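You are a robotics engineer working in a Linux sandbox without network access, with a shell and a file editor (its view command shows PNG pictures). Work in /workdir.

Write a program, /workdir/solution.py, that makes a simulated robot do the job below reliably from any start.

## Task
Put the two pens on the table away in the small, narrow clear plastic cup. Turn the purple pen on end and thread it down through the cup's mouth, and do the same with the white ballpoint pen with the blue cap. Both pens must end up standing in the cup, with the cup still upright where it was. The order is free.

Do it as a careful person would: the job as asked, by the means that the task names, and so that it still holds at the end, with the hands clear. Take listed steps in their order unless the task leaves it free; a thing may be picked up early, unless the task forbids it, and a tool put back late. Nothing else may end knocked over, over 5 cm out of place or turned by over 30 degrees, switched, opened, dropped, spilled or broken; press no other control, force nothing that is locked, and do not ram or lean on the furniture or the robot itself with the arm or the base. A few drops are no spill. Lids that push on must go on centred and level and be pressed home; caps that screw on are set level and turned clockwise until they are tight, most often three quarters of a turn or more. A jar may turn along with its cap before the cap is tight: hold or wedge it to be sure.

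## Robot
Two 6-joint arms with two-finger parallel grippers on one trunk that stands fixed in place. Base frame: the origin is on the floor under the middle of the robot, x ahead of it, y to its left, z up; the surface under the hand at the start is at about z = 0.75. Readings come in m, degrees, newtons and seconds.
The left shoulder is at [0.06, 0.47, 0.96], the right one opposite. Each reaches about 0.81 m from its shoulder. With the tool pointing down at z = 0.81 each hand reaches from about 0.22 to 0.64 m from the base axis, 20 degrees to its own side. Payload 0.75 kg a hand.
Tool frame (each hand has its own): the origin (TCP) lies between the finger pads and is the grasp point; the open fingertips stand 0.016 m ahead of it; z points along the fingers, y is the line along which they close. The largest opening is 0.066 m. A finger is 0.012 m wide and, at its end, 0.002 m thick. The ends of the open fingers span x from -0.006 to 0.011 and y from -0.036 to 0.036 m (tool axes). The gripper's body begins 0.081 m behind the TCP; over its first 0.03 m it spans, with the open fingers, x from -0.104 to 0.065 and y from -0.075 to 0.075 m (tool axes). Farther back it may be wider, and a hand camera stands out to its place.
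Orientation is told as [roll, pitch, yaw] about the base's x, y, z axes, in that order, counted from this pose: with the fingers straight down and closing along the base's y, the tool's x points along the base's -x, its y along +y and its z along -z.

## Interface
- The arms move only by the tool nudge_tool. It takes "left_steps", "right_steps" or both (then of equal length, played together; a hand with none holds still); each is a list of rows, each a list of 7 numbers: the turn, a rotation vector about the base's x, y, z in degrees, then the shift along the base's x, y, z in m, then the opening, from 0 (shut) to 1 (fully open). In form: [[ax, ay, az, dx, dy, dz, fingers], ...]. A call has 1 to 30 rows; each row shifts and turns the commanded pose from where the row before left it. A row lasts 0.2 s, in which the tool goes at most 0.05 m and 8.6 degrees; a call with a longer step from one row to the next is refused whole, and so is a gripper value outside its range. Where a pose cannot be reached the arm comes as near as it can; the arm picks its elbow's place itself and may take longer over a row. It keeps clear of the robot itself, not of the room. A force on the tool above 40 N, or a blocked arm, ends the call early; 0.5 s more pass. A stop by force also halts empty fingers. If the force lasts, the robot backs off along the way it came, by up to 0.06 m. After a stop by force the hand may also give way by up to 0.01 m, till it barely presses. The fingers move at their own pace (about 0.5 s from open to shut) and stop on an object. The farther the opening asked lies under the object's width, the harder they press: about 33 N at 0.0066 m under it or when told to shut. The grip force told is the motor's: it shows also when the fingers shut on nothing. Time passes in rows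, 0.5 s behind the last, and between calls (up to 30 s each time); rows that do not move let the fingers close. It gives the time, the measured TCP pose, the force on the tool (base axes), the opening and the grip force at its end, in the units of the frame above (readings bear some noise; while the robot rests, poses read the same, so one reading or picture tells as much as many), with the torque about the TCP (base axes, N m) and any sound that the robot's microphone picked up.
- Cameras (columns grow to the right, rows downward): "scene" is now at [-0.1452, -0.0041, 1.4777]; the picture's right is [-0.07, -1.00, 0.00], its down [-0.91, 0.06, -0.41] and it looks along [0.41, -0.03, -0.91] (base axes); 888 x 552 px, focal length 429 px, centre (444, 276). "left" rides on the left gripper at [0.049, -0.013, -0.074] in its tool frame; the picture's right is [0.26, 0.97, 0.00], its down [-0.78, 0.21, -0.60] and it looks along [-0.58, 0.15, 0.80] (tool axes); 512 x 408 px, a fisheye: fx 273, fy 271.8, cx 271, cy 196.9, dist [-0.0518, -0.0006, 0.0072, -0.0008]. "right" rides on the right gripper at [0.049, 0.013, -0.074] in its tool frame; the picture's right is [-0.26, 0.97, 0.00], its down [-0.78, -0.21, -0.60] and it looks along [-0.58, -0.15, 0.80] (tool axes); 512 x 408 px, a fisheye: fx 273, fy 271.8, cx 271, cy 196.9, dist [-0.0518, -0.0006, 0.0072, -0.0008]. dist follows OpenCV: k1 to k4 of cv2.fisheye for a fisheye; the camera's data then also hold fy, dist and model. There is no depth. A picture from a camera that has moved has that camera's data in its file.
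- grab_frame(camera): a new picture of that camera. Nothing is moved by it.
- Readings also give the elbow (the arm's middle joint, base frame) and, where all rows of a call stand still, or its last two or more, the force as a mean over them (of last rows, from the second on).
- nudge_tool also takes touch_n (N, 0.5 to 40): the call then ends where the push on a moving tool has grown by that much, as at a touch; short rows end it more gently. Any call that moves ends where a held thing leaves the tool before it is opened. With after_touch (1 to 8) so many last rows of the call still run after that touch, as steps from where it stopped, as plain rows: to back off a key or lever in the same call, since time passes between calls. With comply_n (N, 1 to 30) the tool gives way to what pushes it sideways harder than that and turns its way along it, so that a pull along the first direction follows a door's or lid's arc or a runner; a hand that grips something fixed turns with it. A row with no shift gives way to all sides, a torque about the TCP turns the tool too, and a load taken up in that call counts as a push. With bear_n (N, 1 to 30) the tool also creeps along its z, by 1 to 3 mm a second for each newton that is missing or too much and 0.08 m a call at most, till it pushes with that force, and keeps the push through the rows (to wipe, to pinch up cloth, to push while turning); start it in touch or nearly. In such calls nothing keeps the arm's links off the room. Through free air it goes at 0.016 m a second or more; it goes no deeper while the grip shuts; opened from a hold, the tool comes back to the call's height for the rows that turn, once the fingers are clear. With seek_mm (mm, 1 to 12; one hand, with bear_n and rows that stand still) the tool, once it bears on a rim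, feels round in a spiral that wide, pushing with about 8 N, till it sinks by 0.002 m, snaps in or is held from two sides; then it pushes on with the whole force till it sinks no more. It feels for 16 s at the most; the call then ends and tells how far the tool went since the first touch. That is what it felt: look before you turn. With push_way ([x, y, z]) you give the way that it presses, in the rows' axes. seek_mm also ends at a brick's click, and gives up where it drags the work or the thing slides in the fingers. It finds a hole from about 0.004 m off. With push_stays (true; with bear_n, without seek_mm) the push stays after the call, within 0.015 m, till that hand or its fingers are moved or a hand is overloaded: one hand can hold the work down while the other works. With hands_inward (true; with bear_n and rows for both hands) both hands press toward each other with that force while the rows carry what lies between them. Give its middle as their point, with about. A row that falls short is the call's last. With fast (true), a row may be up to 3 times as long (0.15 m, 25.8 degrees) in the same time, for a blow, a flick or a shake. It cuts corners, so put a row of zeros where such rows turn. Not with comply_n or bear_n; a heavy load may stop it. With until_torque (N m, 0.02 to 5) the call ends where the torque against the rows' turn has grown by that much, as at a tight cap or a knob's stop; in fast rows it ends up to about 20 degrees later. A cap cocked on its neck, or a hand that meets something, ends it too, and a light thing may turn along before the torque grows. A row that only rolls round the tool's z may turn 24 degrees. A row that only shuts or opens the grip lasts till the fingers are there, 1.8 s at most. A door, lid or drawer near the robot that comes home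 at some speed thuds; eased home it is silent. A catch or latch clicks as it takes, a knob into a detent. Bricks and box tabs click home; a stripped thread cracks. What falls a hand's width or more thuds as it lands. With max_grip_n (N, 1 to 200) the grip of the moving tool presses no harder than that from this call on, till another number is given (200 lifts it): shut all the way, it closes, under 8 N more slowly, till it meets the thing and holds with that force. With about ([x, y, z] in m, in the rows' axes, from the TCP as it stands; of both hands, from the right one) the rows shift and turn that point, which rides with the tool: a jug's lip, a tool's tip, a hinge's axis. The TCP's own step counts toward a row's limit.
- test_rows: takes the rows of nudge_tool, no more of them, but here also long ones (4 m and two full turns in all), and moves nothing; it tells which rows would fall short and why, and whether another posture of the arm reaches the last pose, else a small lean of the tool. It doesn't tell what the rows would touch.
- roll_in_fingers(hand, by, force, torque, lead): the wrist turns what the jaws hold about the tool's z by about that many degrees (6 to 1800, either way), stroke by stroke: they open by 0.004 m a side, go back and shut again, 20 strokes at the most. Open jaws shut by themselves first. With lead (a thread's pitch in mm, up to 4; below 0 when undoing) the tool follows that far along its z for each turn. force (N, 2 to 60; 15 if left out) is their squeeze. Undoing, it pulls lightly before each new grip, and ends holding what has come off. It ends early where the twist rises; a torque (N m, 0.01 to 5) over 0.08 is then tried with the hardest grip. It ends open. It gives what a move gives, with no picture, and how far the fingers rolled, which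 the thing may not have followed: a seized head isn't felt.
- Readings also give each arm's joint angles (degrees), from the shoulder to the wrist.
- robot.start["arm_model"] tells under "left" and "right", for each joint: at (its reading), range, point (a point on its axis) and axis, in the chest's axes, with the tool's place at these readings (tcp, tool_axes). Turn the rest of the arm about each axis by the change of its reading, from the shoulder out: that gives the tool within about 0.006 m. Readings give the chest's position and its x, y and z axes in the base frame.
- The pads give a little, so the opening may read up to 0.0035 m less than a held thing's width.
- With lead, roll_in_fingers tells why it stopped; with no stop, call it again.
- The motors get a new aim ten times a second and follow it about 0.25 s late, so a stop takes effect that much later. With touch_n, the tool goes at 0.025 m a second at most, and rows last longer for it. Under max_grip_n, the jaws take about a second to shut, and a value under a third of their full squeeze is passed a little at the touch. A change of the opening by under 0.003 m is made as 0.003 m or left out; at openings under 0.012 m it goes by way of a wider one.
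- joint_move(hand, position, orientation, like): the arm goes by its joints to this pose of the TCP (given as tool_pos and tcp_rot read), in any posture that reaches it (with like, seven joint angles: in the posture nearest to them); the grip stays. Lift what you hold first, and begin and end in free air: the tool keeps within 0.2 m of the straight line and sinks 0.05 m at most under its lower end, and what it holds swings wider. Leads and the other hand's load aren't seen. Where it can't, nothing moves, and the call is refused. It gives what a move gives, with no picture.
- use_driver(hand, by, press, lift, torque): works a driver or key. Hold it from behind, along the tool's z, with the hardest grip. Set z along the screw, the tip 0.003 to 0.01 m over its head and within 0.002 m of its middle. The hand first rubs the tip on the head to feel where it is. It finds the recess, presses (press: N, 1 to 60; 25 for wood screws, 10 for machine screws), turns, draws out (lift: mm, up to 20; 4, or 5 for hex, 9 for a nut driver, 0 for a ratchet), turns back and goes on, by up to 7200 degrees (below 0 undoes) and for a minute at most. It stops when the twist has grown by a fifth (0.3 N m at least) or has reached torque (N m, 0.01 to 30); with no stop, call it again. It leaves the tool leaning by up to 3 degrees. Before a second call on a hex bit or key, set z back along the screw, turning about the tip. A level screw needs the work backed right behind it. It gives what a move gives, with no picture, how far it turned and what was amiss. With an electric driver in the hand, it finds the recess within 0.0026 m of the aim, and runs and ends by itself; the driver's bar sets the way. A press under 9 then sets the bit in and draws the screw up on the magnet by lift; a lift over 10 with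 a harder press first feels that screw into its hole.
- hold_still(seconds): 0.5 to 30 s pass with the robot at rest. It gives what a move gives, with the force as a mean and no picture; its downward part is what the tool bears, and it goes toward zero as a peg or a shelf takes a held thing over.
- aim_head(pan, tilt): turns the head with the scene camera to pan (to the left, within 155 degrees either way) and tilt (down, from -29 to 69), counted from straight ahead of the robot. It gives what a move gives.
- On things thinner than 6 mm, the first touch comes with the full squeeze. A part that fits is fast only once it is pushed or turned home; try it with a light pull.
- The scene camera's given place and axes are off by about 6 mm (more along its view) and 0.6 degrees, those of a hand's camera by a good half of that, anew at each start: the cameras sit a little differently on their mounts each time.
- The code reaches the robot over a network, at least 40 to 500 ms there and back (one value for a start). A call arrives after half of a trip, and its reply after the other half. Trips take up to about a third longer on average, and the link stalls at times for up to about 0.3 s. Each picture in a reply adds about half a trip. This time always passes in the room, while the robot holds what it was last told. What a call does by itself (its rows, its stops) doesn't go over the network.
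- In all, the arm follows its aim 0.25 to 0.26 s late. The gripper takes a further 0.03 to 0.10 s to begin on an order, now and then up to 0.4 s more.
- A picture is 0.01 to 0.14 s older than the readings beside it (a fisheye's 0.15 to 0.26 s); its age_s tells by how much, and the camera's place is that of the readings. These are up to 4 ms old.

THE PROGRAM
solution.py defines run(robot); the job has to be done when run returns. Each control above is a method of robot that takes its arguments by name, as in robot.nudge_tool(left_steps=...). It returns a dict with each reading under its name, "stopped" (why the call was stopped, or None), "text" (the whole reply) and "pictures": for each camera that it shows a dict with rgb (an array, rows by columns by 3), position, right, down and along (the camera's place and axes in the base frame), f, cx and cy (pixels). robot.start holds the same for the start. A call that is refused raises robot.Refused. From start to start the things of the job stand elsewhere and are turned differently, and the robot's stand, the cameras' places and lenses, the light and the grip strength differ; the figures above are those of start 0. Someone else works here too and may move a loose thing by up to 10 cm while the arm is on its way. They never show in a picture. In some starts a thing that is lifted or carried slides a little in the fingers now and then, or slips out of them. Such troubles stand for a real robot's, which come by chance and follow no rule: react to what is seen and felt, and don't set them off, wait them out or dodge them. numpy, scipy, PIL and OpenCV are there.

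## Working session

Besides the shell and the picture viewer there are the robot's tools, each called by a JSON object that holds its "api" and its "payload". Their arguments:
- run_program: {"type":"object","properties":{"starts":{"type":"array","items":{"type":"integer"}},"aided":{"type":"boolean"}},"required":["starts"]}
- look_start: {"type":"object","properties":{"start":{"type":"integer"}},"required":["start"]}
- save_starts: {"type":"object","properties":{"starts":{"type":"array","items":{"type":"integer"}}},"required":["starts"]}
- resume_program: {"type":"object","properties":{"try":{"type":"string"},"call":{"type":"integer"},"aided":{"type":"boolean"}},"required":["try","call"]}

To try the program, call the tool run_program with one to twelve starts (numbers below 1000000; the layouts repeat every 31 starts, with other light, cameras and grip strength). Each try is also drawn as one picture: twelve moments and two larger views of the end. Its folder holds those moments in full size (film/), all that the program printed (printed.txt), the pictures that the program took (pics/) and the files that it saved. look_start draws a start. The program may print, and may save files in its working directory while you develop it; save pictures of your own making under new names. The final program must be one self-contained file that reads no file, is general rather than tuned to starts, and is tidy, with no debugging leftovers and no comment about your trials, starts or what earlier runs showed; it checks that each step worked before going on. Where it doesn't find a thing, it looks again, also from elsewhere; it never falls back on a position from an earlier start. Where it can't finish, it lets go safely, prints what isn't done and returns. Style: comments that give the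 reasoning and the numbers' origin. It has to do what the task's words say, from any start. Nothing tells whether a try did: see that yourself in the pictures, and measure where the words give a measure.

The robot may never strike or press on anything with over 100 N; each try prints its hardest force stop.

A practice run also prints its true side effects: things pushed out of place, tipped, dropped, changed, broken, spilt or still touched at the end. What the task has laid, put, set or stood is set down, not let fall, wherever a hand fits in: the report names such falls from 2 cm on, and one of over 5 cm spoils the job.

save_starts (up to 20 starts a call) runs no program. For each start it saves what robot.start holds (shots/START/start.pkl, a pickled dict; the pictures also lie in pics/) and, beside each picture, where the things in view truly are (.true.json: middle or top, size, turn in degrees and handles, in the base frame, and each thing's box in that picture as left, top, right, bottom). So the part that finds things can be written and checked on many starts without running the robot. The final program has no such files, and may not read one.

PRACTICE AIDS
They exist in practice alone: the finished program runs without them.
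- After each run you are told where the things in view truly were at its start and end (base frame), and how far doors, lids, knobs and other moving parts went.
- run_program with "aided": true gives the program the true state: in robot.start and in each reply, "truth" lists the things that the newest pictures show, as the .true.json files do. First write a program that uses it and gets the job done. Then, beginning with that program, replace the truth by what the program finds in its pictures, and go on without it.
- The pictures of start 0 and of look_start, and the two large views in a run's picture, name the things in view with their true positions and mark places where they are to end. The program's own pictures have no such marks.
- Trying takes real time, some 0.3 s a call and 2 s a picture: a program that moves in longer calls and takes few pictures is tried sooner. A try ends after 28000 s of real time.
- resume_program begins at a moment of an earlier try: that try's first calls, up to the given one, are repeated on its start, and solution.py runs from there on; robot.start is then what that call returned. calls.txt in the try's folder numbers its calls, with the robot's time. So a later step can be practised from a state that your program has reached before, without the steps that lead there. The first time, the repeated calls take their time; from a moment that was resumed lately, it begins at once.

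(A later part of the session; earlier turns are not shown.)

```bash
cd /workdir && cat src/b_vision.py
```

```text
# ---------------------------------------------------------------- pictures
class View:
    """A picture with its camera, and the colour measures that the things are found by."""

    def __init__(self, picture):
        self.lens = picture
        self.position = np.array(picture["position"], float)
        u, _, vt = np.linalg.svd(np.column_stack([picture[k] for k in ("right", "down", "along")]))
        self.axes = u @ vt
        rgb = picture["rgb"].astype(np.float32)
        red, green, blue = cv2.split(cv2.GaussianBlur(rgb, (0, 0), 0.6))

        def excess(a, b):  # ratios hold in any light; the 20 calms the grain in the dark
            return (a - b) / (a + b + 20)

        self.warm = excess(red, blue)       # wood has 0.3 to 0.5; the cup's grey walls take some away
        self.red = np.log(red + 20)
        self.wood = 2 * self.warm + 0.7 * self.red
        self.purple = np.minimum(excess(blue, green), excess(red, green))
        self.blue = np.minimum(excess(blue, red), 2 * np.minimum(excess(blue, green), excess(green, red) + 0.1))
        self.white = np.log(np.minimum(np.minimum(red, green), blue) + 20)
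        self.light = np.log(green + 20)
        # The robot is dark and has no colour; so has the rim of the fisheye's picture.
        top = np.maximum(np.maximum(red, green), blue)
        self.hidden = ((top < 0.42 * np.median(top[self.warm > 0.15]) + 10) & (np.abs(self.warm) < 0.14)
                       & (self.purple < 0.08)).astype(np.float32)

    def moved(self, shift, twist):
        other = copy.copy(self)
        other.position, other.axes = self.position + shift, turn(twist) @ self.axes
        return other

    def bend(self, angle):
        return angle * np.polyval([*self.lens["dist"][::-1], 1.0], angle ** 2)

    def project(self, points):
        v = (points - self.position) @ self.axes
        if self.lens.get("model") == "fisheye":
            r = np.maximum(np.hypot(v[..., 0], v[..., 1]), 1e-9)
            scale = self.bend(np.minimum(np.arctan2(r, v[..., 2]), 1.6)) / r
        else:
            scale = 1 / np.maximum(v[..., 2], 1e-6)
        focal = [self.lens["f"], self.lens.get("fy", self.lens["f"])]
        return v[..., :2] * scale[..., None] * focal + [self.lens["cx"], self.lens["cy"]]

    def on_level(self, pixels, height):
        """Where the rays through these pixels meet the level plane at this height."""
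        m = (pixels - [self.lens["cx"], self.lens["cy"]]) / [self.lens["f"], self.lens.get("fy", self.lens["f"])]
        r = np.maximum(np.linalg.norm(m, axis=-1, keepdims=True), 1e-9)
        angle = np.arctan(r)
        if self.lens.get("model") == "fisheye":
            angles = np.linspace(0, 1.6, 400)
            angle = np.interp(r, self.bend(angles), angles)
        rays = np.concatenate([m / r * np.sin(angle), np.cos(angle)], -1) @ self.axes.T
        return self.position + rays * (height - self.position[2]) / np.minimum(rays[..., 2:], -1e-6)

    def pixel_size(self, point):
        return size(point - self.position) / self.lens["f"]

    def bare(self):
        """1 where the picture shows plain wood: warm in colour and without sharp edges."""
        rough = cv2.morphologyEx(self.light, cv2.MORPH_GRADIENT, np.ones((3, 3)))
        return ((self.warm > 0.12) & (rough < 0.14) & (self.purple < 0.05)).astype(np.float32)


def sample(image, pixels, outside=0.0):
    """The image's values at these pixels, of any array shape."""
    order = [pixels[..., 1] - 0.5, pixels[..., 0] - 0.5]  # a pixel's middle lies at its index + 0.5
    return ndimage.map_coordinates(image, order, order=1, cval=outside)


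# ---------------------------------------------------------------- the cup
def cup_outline(view, foot, count):
    """Pixels and outward normals of the cup's outline: foot, far rim, two sides and near rim, count of each."""
    foot = foot[..., None, :]
    to_eye = view.position - foot
    near = unit(flat(to_eye))
    across = np.cross(UP, near)
    # The cone's sides are seen where its surface is tangent to the line of sight.
    slope = (CUP_RIM - CUP_FOOT) / CUP_HEIGHT
    edge = np.arccos(np.minimum(0.97, (CUP_FOOT + slope * to_eye[..., 2]) / np.linalg.norm(flat(to_eye), axis=-1)))
    steps, ones = (np.arange(count) + 0.5) / count, np.ones(count)
    near_arc, far_arc = edge * (2 * steps - 1), edge + 2 * (np.pi - edge) * steps
    angles = np.concatenate([near_arc, far_arc, edge * ones, -edge * ones, near_arc], -1)
    heights = CUP_HEIGHT * np.concatenate([0 * ones, ones, steps, steps, ones])[:, None]
    outward = np.cos(angles)[..., None] * near + np.sin(angles)[..., None] * across
    points = foot + heights * UP + (CUP_FOOT + slope * heights) * outward
    tangents = np.cross(UP, outward)
    sides = np.s_[..., 2 * count:4 * count, :]
    tangents[sides] = UP + slope * outward[sides]
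    pixels = view.project(points)
    normals = unit(view.project(points + 1e-4 * tangents) - pixels)[..., ::-1] * [1, -1]
    normals *= np.sign(np.sum(normals * (view.project(points + 1e-4 * outward) - pixels), -1, keepdims=True))
    return pixels, normals


def cup_edge(view, pixels, normals, reach):
    """0 to 1: how much the picture looks like the cup's edge here. Inside, the wood looks duller."""
    inner, outer = pixels - reach * normals, pixels + reach * normals
    step = np.maximum(sample(view.wood, outer) - sample(view.wood, inner) - 0.03, 0)
    as_light = np.clip(3 - np.abs(sample(view.light, inner) - sample(view.light, outer)) / 0.2, 0, 1)
    return step / (step + 0.12) * as_light * (sample(view.purple, inner) < 0.08)


def cup_score(view, foot, reach):
    """0 to 1; high only where foot, rim and both sides show, and even wood lies round the lower half."""
    pixels, normals = cup_outline(view, foot, 10)
    parts = cup_edge(view, pixels, normals, reach).reshape(*foot.shape[:-1], 5, 10).mean(-1)[..., :4]
    score = np.exp(np.log(parts + [0.02, 0.2, 0.05, 0.05]) @ [0.3, 0.2, 0.25, 0.25])
    low = np.r_[0:10, 20:26, 30:36]
    for side in (-1.5, 3):
        ring = pixels[..., low, :] + side * reach * normals[..., low, :]
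        for image, usual in ((view.warm, 0.08), (view.light, 0.25)):
            values = sample(image, ring)
            score *= np.mean(1 / (1 + ((values - np.median(values, -1)[..., None]) / usual) ** 4), -1) ** 0.7
    return score * np.clip(np.median(sample(view.warm, ring), -1) / 0.1, 0, 1)


def cup_marks(view, foot, reach):
    """The outline's pixels as found within reach of the expected ones, with normals and weights.

    The walls take away red right from their outer edge on, and the rim is a thin pale line."""
    pixels, normals = cup_outline(view, foot, 24)
    offsets = np.linspace(-reach, reach, 41)

    def beside(image, by):
        return sample(image, pixels[:, None] + (offsets[:, None] + by) * normals[:, None])

    edge = beside(view.red, 1.2) - beside(view.red, -1.2) + 0.3 * (beside(view.warm, 1.2) - beside(view.warm, -1.2))
    line = 3 * (beside(view.white, 0) - np.maximum(beside(view.white, 1.8), beside(view.white, -1.8)))
    marks = np.where(np.repeat([False, True, False, False, True], 24)[:, None], line, edge).clip(0)
    peaks = (marks - 0.8 * marks.max(1, keepdims=True)).clip(0) + 1e-9
    # The robot and the pens have edges of their own.
    clear = np.all([beside(image, 0).max(1) < 0.1 for image in (view.hidden, view.purple, view.blue)], 0)
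    found = pixels + normals * (peaks @ offsets / peaks.sum(1))[:, None]
    return found, normals, clear * marks.max(1) / (marks.max(1) + 0.1)


def fit_outline(model, x, reach):
    """Fits the outline to the pictures. model(x) gives (views, foot); x counts in standard deviations."""
    for reach in (reach, 0.6 * reach, 2, 1.5):
        views, foot = model(x)
        marks = [cup_marks(view, foot, reach) for view in views]

        def misses(x):
            views, foot = model(x)
            return np.concatenate([0.7 * x] + [  # by the arctan, stray marks count little
                weights * np.arctan(3 / reach * np.sum((cup_outline(view, foot, 24)[0] - found) * normals, -1))
                for view, (found, normals, weights) in zip(views, marks)])

        x = least_squares(misses, x, max_nfev=20).x
    return model(x)


def fit_cup(views, foot):
    return fit_outline(lambda x: (views, foot + 0.005 * np.append(x, 0)), np.zeros(2), 3)[1]


def find_cup(view, middle, span):
    """The likeliest place of the cup's foot within span of middle in the scene picture, and its score."""
    ticks = np.arange(-span, span, 0.003)
    feet = middle + np.stack(np.meshgrid(ticks, ticks, [0.0]), -1).reshape(-1, 3)
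    scores = cup_score(view, feet, 2.0)
    return fit_cup([view], feet[scores.argmax()]), scores.max()


def anchor(view, foot):
    """A hand camera's view, with its pose mended so that the cup stands at foot, and the cup's score.

    The readings give that pose only to some 0.015 m and 4 degrees; from the mended one,
    what is near the cup is measured against the cup itself."""
    sight = unit(foot - view.position)
    across = unit(np.cross(sight, UP))
    ticks = np.arange(-0.06, 0.06, 0.003)
    grid = np.stack(np.meshgrid(ticks, ticks, [-0.02, 0, 0.02]), -1).reshape(-1, 3)
    feet = foot + grid @ [across, np.cross(across, sight), sight]
    rolls = (-5, 0, 5)
    scores = np.array([cup_score(view.moved(0, roll * sight), feet, 3.0) for roll in rolls])
    k, best = np.unravel_index(scores.argmax(), scores.shape)
    seen = feet[best] - view.position
    shift = (size(foot - view.position) - size(seen)) * sight
    twist = rotvec(swing(seen, sight) @ turn(rolls[k] * sight))
    (mended,), _ = fit_outline(lambda x: ([view.moved(0.015 * x[:3], 4 * x[3:])], foot), np.append(shift / 0.015, twist / 4), 6)
    return mended, cup_score(mended, foot, 2.5)


# ---------------------------------------------------------------- the pens
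class Pen:
    """A pen's middle and axis; the white one's axis points to its cap."""

    def __init__(self, kind, middle, axis):
        self.kind, self.middle, self.axis = kind, middle, unit(axis)
        self.radius = PEN_RADIUS[kind]

    def ends(self):
        """The lower end and the upper one."""
        half = PEN_LENGTH / 2 * self.axis * (1 if self.axis[2] >= 0 else -1)
        return self.middle - half, self.middle + half

    def out_of(self, place, axes):
        """This pen, given in the axes of a tool with this pose, in the base frame."""
        return Pen(self.kind, place + axes @ self.middle, axes @ self.axis)

    def into(self, place, axes):
        return Pen(self.kind, axes.T @ (self.middle - place), axes.T @ self.axis)

    def colours(self, eye):
        """Which colour runs from where to where along the axis, as seen from eye."""
        sight = self.middle - eye
        # Seen at a slant, the near surface shows shifted against the axis, and the ends bulge.
        slant = np.clip(self.radius * (self.axis @ sight) / size(np.cross(self.axis, sight)), -0.006, 0.006)
        end, collar = PEN_LENGTH / 2 + 0.7 * abs(slant), PEN_LENGTH / 2 - CAP_LENGTH + slant
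        return {"purple": (-end, end)} if self.kind == "purple" else {"blue": (collar, end), "white": (-end, collar)}


def bar(view, colour, pixels, radius, blur):
    """Two measures, 0 to 1, over a strip of pixels: a bar of this colour has its middle here,
    and the colour itself is here. radius and blur count in the strip's columns."""
    values = sample(getattr(view, colour), pixels)
    if colour == "white":
        fits = np.clip((0.3 - np.abs(sample(view.warm, pixels))) / 0.1, 0, 1) * (1 - sample(view.hidden, pixels))
    else:
        fits = np.clip((values - 0.03) / 0.06, 0, 1)
        values = np.clip(values, 0, 0.25) * 4

    def beside(columns):
        return ndimage.shift(values, (0, columns), order=1, mode="nearest")

    inner, outer = max(radius - blur, 0.3 * radius), radius + blur
    # Both edges have to show; the border of something wide has only one.
    step = np.sqrt((beside(inner) - beside(outer)).clip(0) * (beside(-inner) - beside(-outer)).clip(0))
    strength = ndimage.uniform_filter1d(fits, int(2 * inner) | 1, axis=1) * 1.25 * step / (step + 0.25)
    return strength, strength if colour == "white" else fits


def trace(view, pen, reach, lean):
    """Looks for the pen within reach (m) and lean (degrees) of where it is expected.

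    Returns how much of each colour shows (m), and what the view tells, as rows (normal, s, point, sigma):
    the pen's axis, at s from its middle, lies in the plane through point."""
    along_step, side_step = 0.001, 0.0005
    across = unit(np.cross(pen.axis, pen.middle - view.position))
    steepest = np.tan(np.radians(lean))
    n, m = int((PEN_LENGTH / 2 + reach) / along_step) + 8, int((reach + 0.09 * steepest + 0.015) / side_step)
    s, u = np.arange(-n, n + 1) * along_step, np.arange(-m, m + 1) * side_step
    shifts = np.flatnonzero(np.abs(s) <= reach)
    # The picture is drawn anew on a plane through the pen: there a pen is a straight bar of its true size.
    pixels = view.project(pen.middle + s[:, None, None] * pen.axis + u[:, None] * across)
    pixel = view.pixel_size(pen.middle)
    other_pen = sample(view.blue if pen.kind == "purple" else view.purple, pixels) > 0.1
    shows = 1 - np.maximum(sample(view.hidden, pixels, 1.0), other_pen)
    runs = pen.colours(view.position)
    bars = {colour: bar(view, colour, pixels, pen.radius / side_step, 1.3 * pixel / side_step) for colour in runs}

    def votes(slope, which):
        """For each shift along and across, the votes of a pen with this slope."""
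        k = slope * along_step / side_step
        total = -3 * ((s[shifts, None] ** 2 + u ** 2) / reach ** 2 + (slope / steepest) ** 2) - 1e3 * (np.abs(u) > reach)
        for colour, (start, end) in runs.items():
            # A missing colour speaks against a place, unless something hides it. White may vanish in glare.
            vote = 0.5 * (bars[colour][which] - 0.3 * shows) if colour == "white" else bars[colour][which] - 0.45 * shows
            summed = cv2.warpAffine(vote, np.array([[1, -k, k * n], [0, 1, 0]]), vote.shape[::-1]).cumsum(0)
            total = total + summed[shifts + round(end / along_step)] - summed[shifts + round(start / along_step)]
        return total

    slope = max(np.linspace(-steepest, steepest, 2 * int(lean / 0.6) + 1), key=lambda slope: votes(slope, 0).max())
    column = votes(slope, 0).max(0).argmax()
    profile = votes(slope, 1)[:, column]
    chance = np.exp(profile - profile.max())
    shift = np.average(s[shifts], weights=chance)
    doubt = np.sqrt(np.average((s[shifts] - shift) ** 2, weights=chance))

    def ray(along, side):
        return unit(pen.middle + along * pen.axis + side * across - view.position)

    axis, to_middle = unit(pen.axis + slope * across), ray(shift, u[column] + slope * shift)
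    rows = [(unit(axis - (axis @ to_middle) * to_middle), 0.0, view.position, 2 * pixel + doubt)]
    seen = dict.fromkeys(runs, 0.0)
    for colour, (start, end) in runs.items():
        for i in np.flatnonzero((s > shift + start + 0.003) & (s < shift + end - 0.003))[::3]:
            near = bars[colour][0][i] * (np.abs(u - u[column] - slope * s[i]) < 0.001 + 1.5 * pixel)
            if near.max() > 0.3:
                side = np.average(u, weights=(near - 0.7 * near.max()).clip(0))
                rows.append((unit(np.cross(axis, ray(s[i], side))), s[i] - shift, view.position, 1.5 * pixel / near.max()))
                seen[colour] += 3 * along_step
    return seen, rows


def fuse(expected, rows, doubt, lying):
    """The pen that fits these rows best, each end held to the expected one with that doubt (m)."""
    half = PEN_LENGTH / 2
    for s, normal in itertools.product((-half, half), np.eye(3)):
        rows = rows + [(normal, s, expected.middle + s * expected.axis, 1e-5 if lying and normal[2] else doubt)]
    matrix = np.array([np.concatenate([normal, s * normal]) / sigma for normal, s, _, sigma in rows])
    wanted = np.array([normal @ point / sigma for normal, _, point, sigma in rows])
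    axis = expected.axis
    for _ in range(3):  # the last row keeps the axis of unit length
        x = np.linalg.lstsq(np.vstack([matrix, np.r_[0, 0, 0, 1e4 * axis]]), np.append(wanted, 1e4), rcond=None)[0]
        axis = unit(x[3:])
    return Pen(expected.kind, x[:3], axis)


def measure(views, expected, reach, lean, lying=False):
    """The pen near the expected one, from all these views, and how much of each colour each view shows (m)."""
    pen = expected
    for share in (1.0, 0.5, 0.25):  # each round searches closer round the result of the last
        traces = [trace(view, pen, max(reach * share, 0.008), max(lean * share, 5)) for view in views]
        pen = fuse(expected, [row for seen, rows in traces if sum(seen.values()) > 0.015 for row in rows], reach, lying)
    return pen, [seen for seen, _ in traces]


def well_seen(seen):
    """Each view has to show 0.03 m of the pen, and they have to show its purple or its blue cap."""
    return all(sum(s.values()) >= 0.03 for s in seen) and sum(s.get("purple", 0) + s.get("blue", 0) for s in seen) >= 0.024


def find_lying(view, kind, cup):
    """The pen of this kind that lies on the table in this picture, or None."""
    mask = (view.purple if kind == "purple" else view.blue) > 0.12
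    count, labels = cv2.connectedComponents(mask.astype(np.uint8))
    best, most = None, 0.6 * PEN_LENGTH
    for label in np.flatnonzero(np.bincount(labels.ravel())[1:] >= 12) + 1:
        points = view.on_level(np.argwhere(labels == label)[:, ::-1] + 0.5, TABLE + PEN_RADIUS[kind])
        middle = points.mean(0)
        _, spread, axes = np.linalg.svd(points - middle, full_matrices=False)
        length, width = spread[:2] * np.sqrt(12 / len(points))
        if not (0.1 < middle[0] < 0.9 and abs(middle[1]) < 0.65 and 0.02 < length < 0.2 and width < 0.03):
            continue
        for axis in [axes[0]] if kind == "purple" else [axes[0], -axes[0]]:
            behind = 0.0 if kind == "purple" else (PEN_LENGTH - CAP_LENGTH) / 2
            pen, (seen,) = measure([view], Pen(kind, middle - behind * axis, axis), 0.025, 20, lying=True)
            # A pen in the cup looks like one that lies behind it and points at its foot.
            in_cup = segment_distance(cup, pen.middle - 0.11 * pen.axis, pen.middle + 0.11 * pen.axis) < CUP_RIM and (
                (pen.middle - cup) @ flat(cup - view.position) > 0)
            if sum(seen.values()) > most and min(seen.values()) > 0.02 and not in_cup:
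                best, most = pen, sum(seen.values())
    return best
```

```bash
cd /workdir && cat src/c_plan.py
```

```text
# ---------------------------------------------------------------- plans
GRIP_FROM_MIDDLE = 0.048  # 0.025 m under the upper end: the fingers stay 0.04 m over the rim
PEN_AHEAD = 0.011         # a pen picked off the table lies so far ahead of the TCP
OPEN_GAP = 0.036          # 0.01 m of play on each side of the thicker pen
HOVER = 0.11              # the fingertips clear the clutter from here
OVER_PENS = 0.16          # over the table: above a pen that stands in the cup

# Balls (x, y, z, radius; tool axes) round the fingers, the rail, both cameras and the wrist.
HAND_BALLS = np.array([(0, side * y, z, r) for side in (-1, 1) for y, z, r in
                       [(0.019, 0.008, 0.008), (0.025, -0.02, 0.015), (0.033, -0.055, 0.022), (0.052, -0.1, 0.03)]]
                      + [(0, 0, -0.1, 0.035), (0.045, 0, -0.088, 0.026), (-0.08, 0, -0.11, 0.03),
                         (0, 0, -0.15, 0.04), (0, 0, -0.2, 0.04)])

Grasp = collections.namedtuple("Grasp", "cost hand end slant")


def balls(place, axes, held=None):
    """Middles and radii of the balls round a hand and its pen."""
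    local = HAND_BALLS
    if held is not None:
        local = np.vstack([local, np.column_stack([np.linspace(*held.ends(), 7), np.full(7, 0.01)])])
    return place + local[:, :3] @ axes.T, local[:, 3]


def cup_room(points, radii, cup, filled):
    """Least distance of these balls from the cup and from where a pen in it may lean."""
    room = segment_distance(points, cup, cup + (CUP_HEIGHT - 0.01) * UP) - CUP_RIM
    if filled:
        room = np.minimum(room, segment_distance(points, cup, cup + (PEN_LENGTH - 0.02) * UP) - 0.035)
    return float(np.min(room - radii))


def route(hand, start, goal, held, cup, filled):
    """Postures from start to goal, with the shoulder raised on the way as far as clutter and cup ask."""
    def room(q):
        points, radii = balls(*forward(hand, q), held)
        over_clutter = np.min(points[:, 2] - radii) - CLUTTER
        return over_clutter if cup is None else min(over_clutter, cup_room(points, radii, cup, filled) - 0.015)

    def shortfall(postures):
        # The ends themselves may be tighter than the 0.025 m that the way in between is to keep.
        legs = [min(room(q) for q in np.linspace(a, b, 25)) for a, b in zip(postures, postures[1:])]
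        return max(0.0, 0.025 - legs[1], min(room(start), 0.025) - 0.005 - legs[0], min(room(goal), 0.025) - 0.005 - legs[2])

    shoulder = np.eye(6)[1]
    lifts = sorted(itertools.product((0, 8, 16, 26, 38), repeat=2), key=sum)
    return min(([start, start - a * shoulder, goal - b * shoulder, goal] for a, b in lifts), key=shortfall)


def grasp_pose(pen, end, slant):
    """Tool pose on a lying pen; end * axis is to point down later.

    The fingers slant toward that end, so that the wrist is higher than the TCP once the pen is upright.
    That end lies on the side of the small camera, which then hangs less deep than the large one would."""
    down = end * pen.axis
    axes = pointing(bearing(-down), 90 + slant)
    return flat(pen.middle - GRIP_FROM_MIDDLE * down - PEN_AHEAD * axes[:, 2]) + (TABLE + FINGER_AHEAD) * UP, axes


def held_pen(kind, end, slant):
    """The pen in tool axes after such a grasp."""
    down = rot_y(-slant)[:, 0]
    return Pen(kind, PEN_AHEAD * UP + GRIP_FROM_MIDDLE * down, end * down)


def lower_end(held):
    """In tool axes; it is the end on the tool's +x side."""
    return held.middle + PEN_LENGTH / 2 * np.sign(held.axis[0]) * held.axis


def carrying(held, tip, up, axes):
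    """The tool pose nearest to these axes with the held pen's lower end at tip and the pen along up."""
    axes = swing(axes @ (held.middle - lower_end(held)), up) @ axes
    return tip - axes @ lower_end(held), axes


def waiting_tip(cup, azimuth):
    """Where the pen waits, upright, while the cup is looked at."""
    return cup + OVER_PENS * UP - 0.11 * heading(azimuth)


def approaches(hand, held, cup, eye):
    """(cost, azimuth) of the ways for this hand to hold its pen in the cup, the best first.

    Coming straight from the shoulder the wrist would be straight, and the rail would hide the pen from eye."""
    ways = []
    for aside in (12, 18, 24, 32, 42, -18, -28):
        azimuth = bearing(cup - SHOULDER[hand]) + MIRROR[hand] * aside
        level = pointing(azimuth, 0)
        # The loaded wrist sags, so the tool may have to be tipped up by 12 degrees to stand the pen upright.
        tipped = unit(UP - 0.2 * heading(azimuth))
        poses = [carrying(held, tip, up, level) for up in (UP, tipped)
                 for tip in (cup + 0.005 * heading(azimuth), cup + OVER_PENS * UP, waiting_tip(cup, azimuth))]
        points, radii = balls(*poses[1])
        in_sight = np.min(segment_distance(points, eye, cup + (OVER_PENS + 0.03) * UP) - radii)
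        cost = max(strain(hand, *pose) for pose in poses) + abs(aside - 22) / 60 + max(0, 1 - in_sight / 0.02)
        ways.append((cost, azimuth))
    return sorted(way for way in ways if np.isfinite(way[0]))


def grasp_cost(hand, pen, end, slant, cup, filled, others):
    """What speaks against this grasp: the arm's reach, and the cup or another pen near the hand."""
    place, axes = grasp_pose(pen, end, slant)
    cost = max(strain(hand, place, axes), strain(hand, place + HOVER * UP, axes)) + abs(slant - 10) / 30
    points, radii = balls(place, axes)
    rooms = [cup_room(*balls(place + h * UP, axes), cup, filled) for h in (0, 0.035, 0.07, HOVER)]
    rooms += [np.min(segment_distance(points, *other.ends()) - radii) - other.radius + 0.012 for other in others]
    return cost + 2 * max(0, 1 - min(rooms) / 0.045) ** 2 if min(rooms) > 0.004 else np.inf


def grasps(pen, cup, filled, others, view):
    """The ways to pick this pen up, the best first. One after which that hand cannot reach the cup costs 10 more."""
    found = []
    for hand, end, slant in itertools.product(HANDS, (1, -1), (5, 10, 18, 28)):
        cost = grasp_cost(hand, pen, end, slant, cup, filled, others)
        if np.isfinite(cost):
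            ways = approaches(hand, held_pen(pen.kind, end, slant), cup, view.position)
            # What is not bare wood under the low parts of the hand may be in its way.
            points, radii = balls(*grasp_pose(pen, end, slant))
            under = flat(points[points[:, 2] - radii < CLUTTER]) + TABLE * UP
            under = under[segment_distance(under, *pen.ends()) > 0.016]
            cost += 0.25 * np.sum(1 - sample(view.bare, view.project(under)))
            # With the blue cap down, the end that has to find the mouth is plain to see.
            cost += 0.5 * (pen.kind == "white" and end < 0)
            found.append(Grasp(cost + (ways[0][0] if ways else 10), hand, end, slant))
    return sorted(found)


def free_place(hand, kind, end, slant, cup, filled, others, view):
    """A bare place where this hand can lay its pen, and from where it is best taken to the cup."""
    places = []
    for x, y, azimuth in itertools.product(np.arange(0.3, 0.56, 0.04), np.arange(-0.28, 0.29, 0.04), range(0, 360, 45)):
        pen = Pen(kind, np.array([x, y, TABLE + PEN_RADIUS[kind]]), heading(azimuth))
        patch = np.linspace(-0.11, 0.11, 30)[:, None, None] * pen.axis + np.linspace(-0.05, 0.05, 15)[:, None] * heading(azimuth + 90)
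        covered = 1 - sample(view.bare, view.project(pen.middle + patch)).mean()
        if covered < 0.1 and segment_distance(cup, *pen.ends()) > 0.08:
            cost = 30 * covered + grasp_cost(hand, pen, end, slant, cup, filled, others)
            places += [(cost + 3 * abs(y), pen)] if np.isfinite(cost) else []
    places = [(cost + min([g.cost for g in grasps(pen, cup, filled, others, view)] + [20]), pen)
              for cost, pen in sorted(places, key=lambda place: place[0])[:30]]
    return min(places, key=lambda place: place[0])[1] if places else None


def lookouts(hand, cup):
    """Poses from which this hand's camera sees the cup and a pen above it between the open fingers."""
    poses = []
    for aside, height in ((10, 0.19), (28, 0.2), (-8, 0.22), (0, 0.17)):
        axes = pointing(bearing(cup - SHOULDER[hand]) + MIRROR[hand] * aside, 64)
        # The camera sits 0.013 m off the middle, so the gap between the fingers shows what lies a bit aside.
        place = cup + height * UP - 0.155 * unit(flat(axes[:, 2])) + MIRROR[hand] * 0.012 * axes[:, 1]
        for back in (0, 0.04, 0.08, 0.12):
            if strain(hand, place - back * unit(flat(axes[:, 2])), axes) < np.inf:
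                poses.append((place - back * unit(flat(axes[:, 2])), axes))
                break
    return poses


def inner_radius(height):
    return CUP_FOOT - CUP_WALL + (CUP_RIM - CUP_FOOT) * height / CUP_HEIGHT


def first_stand(radius, azimuth):
    """(entry in the mouth, place on the floor, direction) for the first pen, counted from the cup's foot.

    It goes through the middle of the mouth to the wall toward azimuth, and leans that way: that leaves room for the second."""
    out = heading(azimuth)
    return CUP_HEIGHT * UP, CUP_FLOOR * UP + (inner_radius(0) - radius - 0.0035) * out, unit(UP + 0.07 * out)


def second_stand(radius, other, azimuth):
    """The same for the second pen: the line that keeps best clear of the wall and the first pen, fingers included."""
    ticks, leans = np.arange(-0.012, 0.0121, 0.0015), np.arange(-0.16, 0.161, 0.04)
    x, y, a, b = (g.ravel() for g in np.meshgrid(ticks, ticks, leans, leans))
    floors, ups = np.column_stack([x, y, np.full(len(x), CUP_FLOOR)]), np.column_stack([a, b, np.ones(len(x))])

    def tight(room):
        return np.exp(-room / 0.003)

    def from_other(points):
        return segment_distance(points, *other.ends()) - other.radius

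    # Brushing the wall or the other pen does no harm, but a pen that lands on the rim tips the cup.
    cost = 12 * (a ** 2 + b ** 2)
    for height, weight in ((CUP_FLOOR, 1), (CUP_HEIGHT, 6)):
        off = np.linalg.norm(flat(floors + (height - CUP_FLOOR) * ups), axis=1)
        cost += weight * tight(inner_radius(height) - radius - off)
    for height in np.linspace(0.005, PEN_LENGTH, 8):
        cost += 0.3 * tight(from_other(floors + height * ups) - radius)
    for back, side in itertools.product((-0.004, 0.012, 0.03), (-1, 1)):
        finger = -back * heading(azimuth) + side * (radius + 0.005 + 0.3 * back) * heading(azimuth + 90)
        cost += 0.5 * tight(from_other(floors + (PEN_LENGTH / 2 + GRIP_FROM_MIDDLE) * ups + finger) - 0.004)
    best = cost.argmin()
    return floors[best] + (CUP_HEIGHT - CUP_FLOOR) * ups[best], floors[best], unit(ups[best])
```

```bash
cd /workdir && cat src/d_job.py
```

```text
# ---------------------------------------------------------------- the job
class Job:
    """One hand carries a pen; the other hand's camera and the scene camera guide it into the cup."""

    def __init__(self, robot):
        self.robot, self.readings = robot, dict(robot.start)
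        self.arms = {hand: Arm(robot, hand, self.readings) for hand in HANDS}
        self.cup = None        # the middle of the cup's foot
        self.scene = None      # the last scene picture with both arms parked
        self.standing = {}     # the pens seen in the cup, by kind, counted from self.cup
        self.grasp = None      # how the pen in hand was picked up
        self.next_azimuth = None  # from where the second pen is going to come
        self.watcher = None    # (hand, shift, twist, cup's score) of the camera that is anchored on the cup
        self.failures = collections.Counter()

    # ------------------------------------------------------------ moving
    def travel(self, arm, place, axes):
        goal = inverse(arm.hand, place, axes)
        if goal is None:
            raise Trouble(f"{arm.hand} arm: no posture for the next pose")
        if arm.joints[4] < 0:  # the wrist has flipped over; only joint_move brings it back
            above = arm.place + 0.05 * UP
            arm.joint_move(above, pointing(bearing(above - SHOULDER[arm.hand]), 70))
        start = inverse(arm.hand, arm.aim, arm.aim_axes)
        arm.sweep(route(arm.hand, arm.joints if start is None else start, goal, arm.held, self.cup, bool(self.standing)))

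    def park(self, *arms):
        """Straight ahead of its shoulder an arm hides nothing of the middle of the table."""
        for arm in arms or self.arms.values():
            place = SHOULDER[arm.hand] + [0.27, 0, 0.05]
            if self.watcher and self.watcher[0] == arm.hand:
                self.watcher = None
            if size(arm.aim - place) > 0.005:
                self.travel(arm, place, pointing(0, 90))

    def back_off(self, arm):
        """Leave table and cup from wherever the hand is: a held pen straight up, empty fingers backward."""
        if arm.held is None:
            arm.fingers(max(arm.gap, 0.027))
            arm.shift(-0.05 * arm.axes[:, 2], 0.012)
        points, radii = balls(arm.place, arm.axes, arm.held)
        rise = (TABLE + OVER_PENS if arm.held else CLUTTER + 0.02) - np.min(points[:, 2] - radii)
        while rise > 0.005 and inverse(arm.hand, arm.aim + rise * UP, arm.aim_axes) is None:
            rise -= 0.01
        if rise > 0.005:
            arm.shift(rise * UP, 0.02)

    # ------------------------------------------------------------ looking
    def look(self, camera):
        return View(self.robot.grab_frame(camera=camera)["pictures"][camera])

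    def table_views(self):
        """The scene picture; if that does not do, pictures from each hand over the table."""
        yield self.scene
        for arm, x in itertools.product(self.arms.values(), (0.28, 0.45)):
            arm.opening = 1.0 if arm.held is None else arm.opening
            self.travel(arm, np.array([x, -0.15 * MIRROR[arm.hand], 1.02]), pointing(0, 90))
            view = self.look(arm.hand)
            self.park(arm)
            yield view

    def survey(self):
        """Park the arms, take the scene picture and find the cup."""
        self.park()
        self.scene = self.look("scene")
        for view in self.table_views():
            # The cup scores 0.55 to 0.85, other things and bare wood up to 0.45.
            cup, score = find_cup(view, np.array([0.48, 0, TABLE]), 0.32)
            if view is not self.scene and score > 0.5:
                cup, score = find_cup(self.scene, cup, 0.04)[0], score
            elif self.cup is not None and score < 0.6:  # pens in the cup lower its score
                near, near_score = find_cup(view, self.cup, 0.015)
                cup, score = (near, near_score + 0.15) if near_score + 0.15 > score else (cup, score)
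            if score > 0.47:
                self.cup = cup
                return
        raise Trouble("no upright cup is to be seen")

    def cup_has_moved(self):
        """Someone may have moved the cup: follows it, unless an arm hides it."""
        view = self.look("scene")
        cup, score = find_cup(view, self.cup, 0.14)
        if score < 0.5:
            return False
        moved, self.cup = size(cup - self.cup) > 0.015, cup
        return moved

    def lying_pen(self, kind):
        for view in self.table_views():
            pen = find_lying(view, kind, self.cup)
            if pen is not None:
                return pen
        return None

    def watch(self, hand, skip=0):
        """Set this hand's camera on the cup. Glare beside the cup spoils the fit, so it tries several places."""
        arm, poses = self.arms[hand], lookouts(hand, self.cup)
        arm.opening = 1.0

        def anchored(pose):
            self.travel(arm, *pose)
            view = self.look(hand)
            mended, score = anchor(view, self.cup)
            self.watcher = hand, mended.position - view.position, rotvec(mended.axes @ view.axes.T), score
            return score

        scores = []
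        for k in range(len(poses)):
            scores.append(anchored(poses[(k + skip) % len(poses)]))
            if scores[-1] > 0.45:
                return
        if max(scores, default=0) < 0.25 or anchored(poses[(np.argmax(scores) + skip) % len(poses)]) < 0.22:
            raise Trouble(f"the {hand} camera does not find the cup")

    def cup_views(self):
        """New pictures from the watching hand and the head. They follow the cup if it was nudged."""
        hand, shift, twist, score = self.watcher
        views = [self.look(hand).moved(shift, twist), self.look("scene")]
        cup = fit_cup(views, self.cup)
        if cup_score(views[0], cup, 2.5) < 0.5 * score:
            raise Trouble("the cup is no longer as it stood")
        self.cup = cup
        return views

    def inspect(self, expected):
        """Find out which of these pens, given as they are expected, stand in the cup."""
        views = self.cup_views()
        for pen in expected:
            self.standing.pop(pen.kind, None)
            # A pen that leans right across the cup is 22 degrees off upright.
            pen, seen = measure(views, Pen(pen.kind, self.cup + pen.middle, pen.axis), 0.03, 28)
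            pen.middle = pen.middle - self.cup
            low, high = pen.ends()
            at_rim = low + (high - low) * (CUP_HEIGHT - low[2]) / max(high[2] - low[2], 0.01)
            if well_seen(seen) and abs(low[2]) < 0.02 and max(size(flat(low)), size(flat(at_rim))) < CUP_RIM:
                self.standing[pen.kind] = pen

    def see_held(self, arm, reach, lean):
        """Measure the held pen against the cup. Its place in the tool then takes in sag and slip alike."""
        views = self.cup_views()
        pen, seen = measure(views, arm.held.out_of(arm.place, arm.axes), reach, lean)
        if well_seen(seen):
            arm.held = pen.into(arm.place, arm.axes)
        return well_seen(seen)

    # ------------------------------------------------------------ picking up
    def choose(self):
        """The next pen and its grasp. The pen that a filled cup would hinder more goes first."""
        pens = [pen for pen in map(self.lying_pen, [k for k in PEN_RADIUS if k not in self.standing]) if pen]
        choices = []
        for pen in pens:
            others = [other for other in pens if other is not pen]
            now = grasps(pen, self.cup, bool(self.standing), others, self.scene)
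            later = [grasps(other, self.cup, True, [], self.scene)[:1] for other in others]
            if now:
                grasp = min(now, key=lambda g: g.cost + 0.7 * self.failures[pen.kind, g.hand, g.end])
                choices.append((grasp.cost + sum(g[0].cost if g else 20 for g in later), pen, grasp, later))
        if not choices:
            raise Trouble("no pen lies where a hand can take it")
        _, pen, grasp, later = min(choices, key=lambda choice: choice[0])
        hand = later[0][0].hand if later and later[0] else grasp.hand
        self.next_azimuth = bearing(self.cup - SHOULDER[hand]) + MIRROR[hand] * 22
        return pen, grasp

    def pick(self, pen, grasp):
        arm, planned = self.arms[grasp.hand], pen
        place, axes = grasp_pose(pen, grasp.end, grasp.slant)
        arm.opening = OPEN_GAP / FULL_GAP
        self.travel(arm, place + HOVER * UP, axes)
        if self.cup_has_moved():
            raise Trouble("the cup has been moved")
        # The hand's own camera sees the pen as it lies to the fingers, whatever the readings are off by.
        for height, reach in ((0.04, 0.04), (0.035, 0.025), (0.035, 0.025), (0.035, 0.025)):
            last, (pen, (seen,)) = pen, measure([self.look(arm.hand)], pen, reach, 16, lying=True)
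            if sum(seen.values()) < 0.035:
                raise Trouble(f"the {pen.kind} pen no longer lies where it was")
            if size(pen.middle - planned.middle) > 0.035 and not np.isfinite(
                    grasp_cost(arm.hand, pen, grasp.end, grasp.slant, self.cup, bool(self.standing), [])):
                raise Trouble(f"the {pen.kind} pen has been moved")
            place, axes = grasp_pose(pen, grasp.end, grasp.slant)
            if height < 0.04 and size(pen.middle - last.middle) < 0.01:
                break
            arm.go(place + height * UP, axes, step=0.02, rounds=2)
        arm.go(place + 0.009 * UP, axes, step=0.01)
        arm.touch_down()
        arm.fingers(0, rest=6, max_grip_n=22)
        if abs(arm.gap - 2 * pen.radius) > 0.0045:
            self.failures[pen.kind, grasp.hand, grasp.end] += 1
            raise Trouble(f"the fingers have missed the {pen.kind} pen")
        arm.held, self.grasp = held_pen(pen.kind, grasp.end, grasp.slant), grasp
        arm.shift(HOVER * UP, 0.02)

    def lay_down(self, arm):
        """Put the held pen on a bare part of the table, from where it can be taken better."""
        self.survey()
        kind, end, slant = arm.held.kind, self.grasp.end, self.grasp.slant
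        others = [find_lying(self.scene, other, self.cup) for other in PEN_RADIUS if other != kind]
        pen = free_place(arm.hand, kind, end, slant, self.cup, bool(self.standing), [p for p in others if p], self.scene)
        if pen is None:
            raise Trouble("there is no free place on the table")
        place, axes = grasp_pose(pen, end, slant)
        self.travel(arm, place + HOVER * UP, axes)
        arm.go(place + 0.012 * UP, axes, rounds=2)
        arm.touch_down()
        arm.held = None
        self.back_off(arm)

    # ------------------------------------------------------------ putting in
    def bring(self, arm, tries):
        """Turn the pen on end beside the cup. Returns the hand's azimuth, or None if it cannot reach the cup."""
        for _ in range(3):
            ways = approaches(arm.hand, held_pen(arm.held.kind, self.grasp.end, self.grasp.slant), self.cup, self.scene.position)
            if not ways:
                return None
            azimuth = ways[tries % min(len(ways), 3)][1]
            self.travel(arm, *carrying(arm.held, waiting_tip(self.cup, azimuth), UP, pointing(azimuth, 0)))
            if not self.cup_has_moved():
                return azimuth
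        raise Trouble("the cup does not stay in one place")

    def insert(self, arm, azimuth, tries):
        kind, radius = arm.held.kind, arm.held.radius
        self.watch(next(hand for hand in HANDS if hand != arm.hand), tries)
        first = list(self.standing.values())
        if first:
            self.inspect(first)
        if self.standing:
            other = next(iter(self.standing.values()))
            entry, floor, up = second_stand(radius, other, azimuth)
            inward = unit(flat(0.25 * other.ends()[0] + 0.75 * other.ends()[1] - entry))
        elif first:
            raise Trouble("the first pen is not to be seen in the cup")
        else:
            entry, floor, up = first_stand(radius, self.next_azimuth)
            inward = heading(azimuth)

        def steer(tip, **options):
            """Bring the pen's lower end to tip, which counts from the cup's foot."""
            arm.go(*carrying(arm.held, self.cup + tip, up, pointing(azimuth, 0)), lower_end(arm.held), **options)

        def see(reach, lean):
            if not self.see_held(arm, reach, lean):
                raise Trouble(f"the {kind} pen is not to be seen in the hand")

        # Sag can put the lower end 0.035 m and the pen 15 degrees off the readings, so the first look
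        # is taken above all that could be hit. Then the pen sinks beside the cup and moves in over the rim.
        gate = flat(entry) - 0.03 * inward
        steer(gate + OVER_PENS * UP, step=0.025, rounds=1)
        see(0.04, 24)
        steer(gate + OVER_PENS * UP, rounds=1)
        steer(gate + (CUP_HEIGHT + 0.022) * UP, rounds=2)
        see(0.02, 10)
        over = entry + 0.012 * up
        for allowed in (0.0025, 0.0025, 0.003, 0.0035, 0.004):  # the entry is 0.005 m or more clear of the rim
            steer(over, step=0.008)
            see(0.02, 10)
            low, high = arm.held.out_of(arm.place - self.cup, arm.axes).ends()
            if size(flat(low - over)) < allowed and abs(low[2] - over[2]) < 0.006 and angle_between(high - low, up) < 4:
                break
        else:
            raise Trouble(f"the {kind} pen does not come to rest over the mouth")
        steer(entry - 0.003 * up, step=0.005, rounds=2)
        inside = entry - 0.018 * up
        # In the cup the pen is dimmed and may be hidden by the other one; then the last measure holds.
        for share, check in ((0, True), (0.4, False), (0.75, True), (1, False)):
            steer(inside + share * (floor + 0.003 * UP - inside), step=0.005, rounds=2)
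            if check:
                self.see_held(arm, 0.012, 6)
                low = arm.held.out_of(arm.place - self.cup, arm.axes).ends()[0]
                if size(flat(low)) > CUP_RIM:
                    raise Trouble(f"the {kind} pen has missed the mouth")
        released, arm.held = arm.held.out_of(arm.place - self.cup, arm.axes), None
        arm.fingers(arm.gap + 0.012, rest=4)
        arm.shift(-0.05 * heading(azimuth) + 0.01 * UP, 0.01)
        first, self.standing[kind] = list(self.standing.values()), released
        arm.shift(-0.03 * heading(azimuth) + 0.08 * UP)
        self.park(arm)
        self.inspect(first + [released])

    # ------------------------------------------------------------ the whole
    def take_stock(self, tries):
        """After a mishap: which pens stand in the cup? One that slipped may well have dropped into it."""
        self.watch(sorted(HANDS, key=lambda hand: size(self.cup - SHOULDER[hand]))[tries % 2], tries // 2)
        for kind in PEN_RADIUS:
            for way in (1, -1):
                known = self.standing.get(kind)
                self.inspect([known or Pen(kind, (CUP_FLOOR + PEN_LENGTH / 2) * UP, way * UP)])
                if kind in self.standing:
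                    break
        self.park()

    def step(self):
        """Take one pen a stage further: from the table into the hand, or from there into the cup."""
        arm = next((arm for arm in self.arms.values() if arm.held), None)
        if arm is None:
            self.survey()
            if any(kind not in self.standing and find_lying(self.scene, kind, self.cup) is None for kind in PEN_RADIUS):
                self.take_stock(self.failures["stock"])
                self.failures["stock"] += 1
            if len(self.standing) < 2:
                self.failures["insert"] = 0
                self.pick(*self.choose())
            return
        tries = self.failures["insert"]
        self.failures["insert"] += 1
        if tries:
            self.survey()
        azimuth = self.bring(arm, tries) if tries < 3 else None
        if azimuth is None:
            self.failures[arm.held.kind, arm.hand, self.grasp.end] += 1
            self.lay_down(arm)
        else:
            self.insert(arm, azimuth, tries)

    def clear_away(self):
        for arm in self.arms.values():
            try:
                if arm.place[2] < 1.0 or arm.held:
                    self.back_off(arm)
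                self.park(arm)
            except Trouble as trouble:
                print(trouble)

    def do(self):
        self.robot.aim_head(pan=0, tilt=50)  # the whole table, with the cup near the picture's middle
        for _ in range(18):  # four steps if nothing goes wrong
            try:
                self.step()
            except Trouble as trouble:
                print("Starting this step anew:", trouble)
                self.clear_away()
            if len(self.standing) == 2:
                break
        for arm in self.arms.values():
            try:
                if arm.held:
                    self.lay_down(arm)
            except Trouble as trouble:
                print(trouble)
        self.clear_away()
        for kind in PEN_RADIUS:
            print(f"The {kind} pen stands in the cup." if kind in self.standing else f"Not done: the {kind} pen is not seen in the cup.")


def run(robot):
    Job(robot).do()
```

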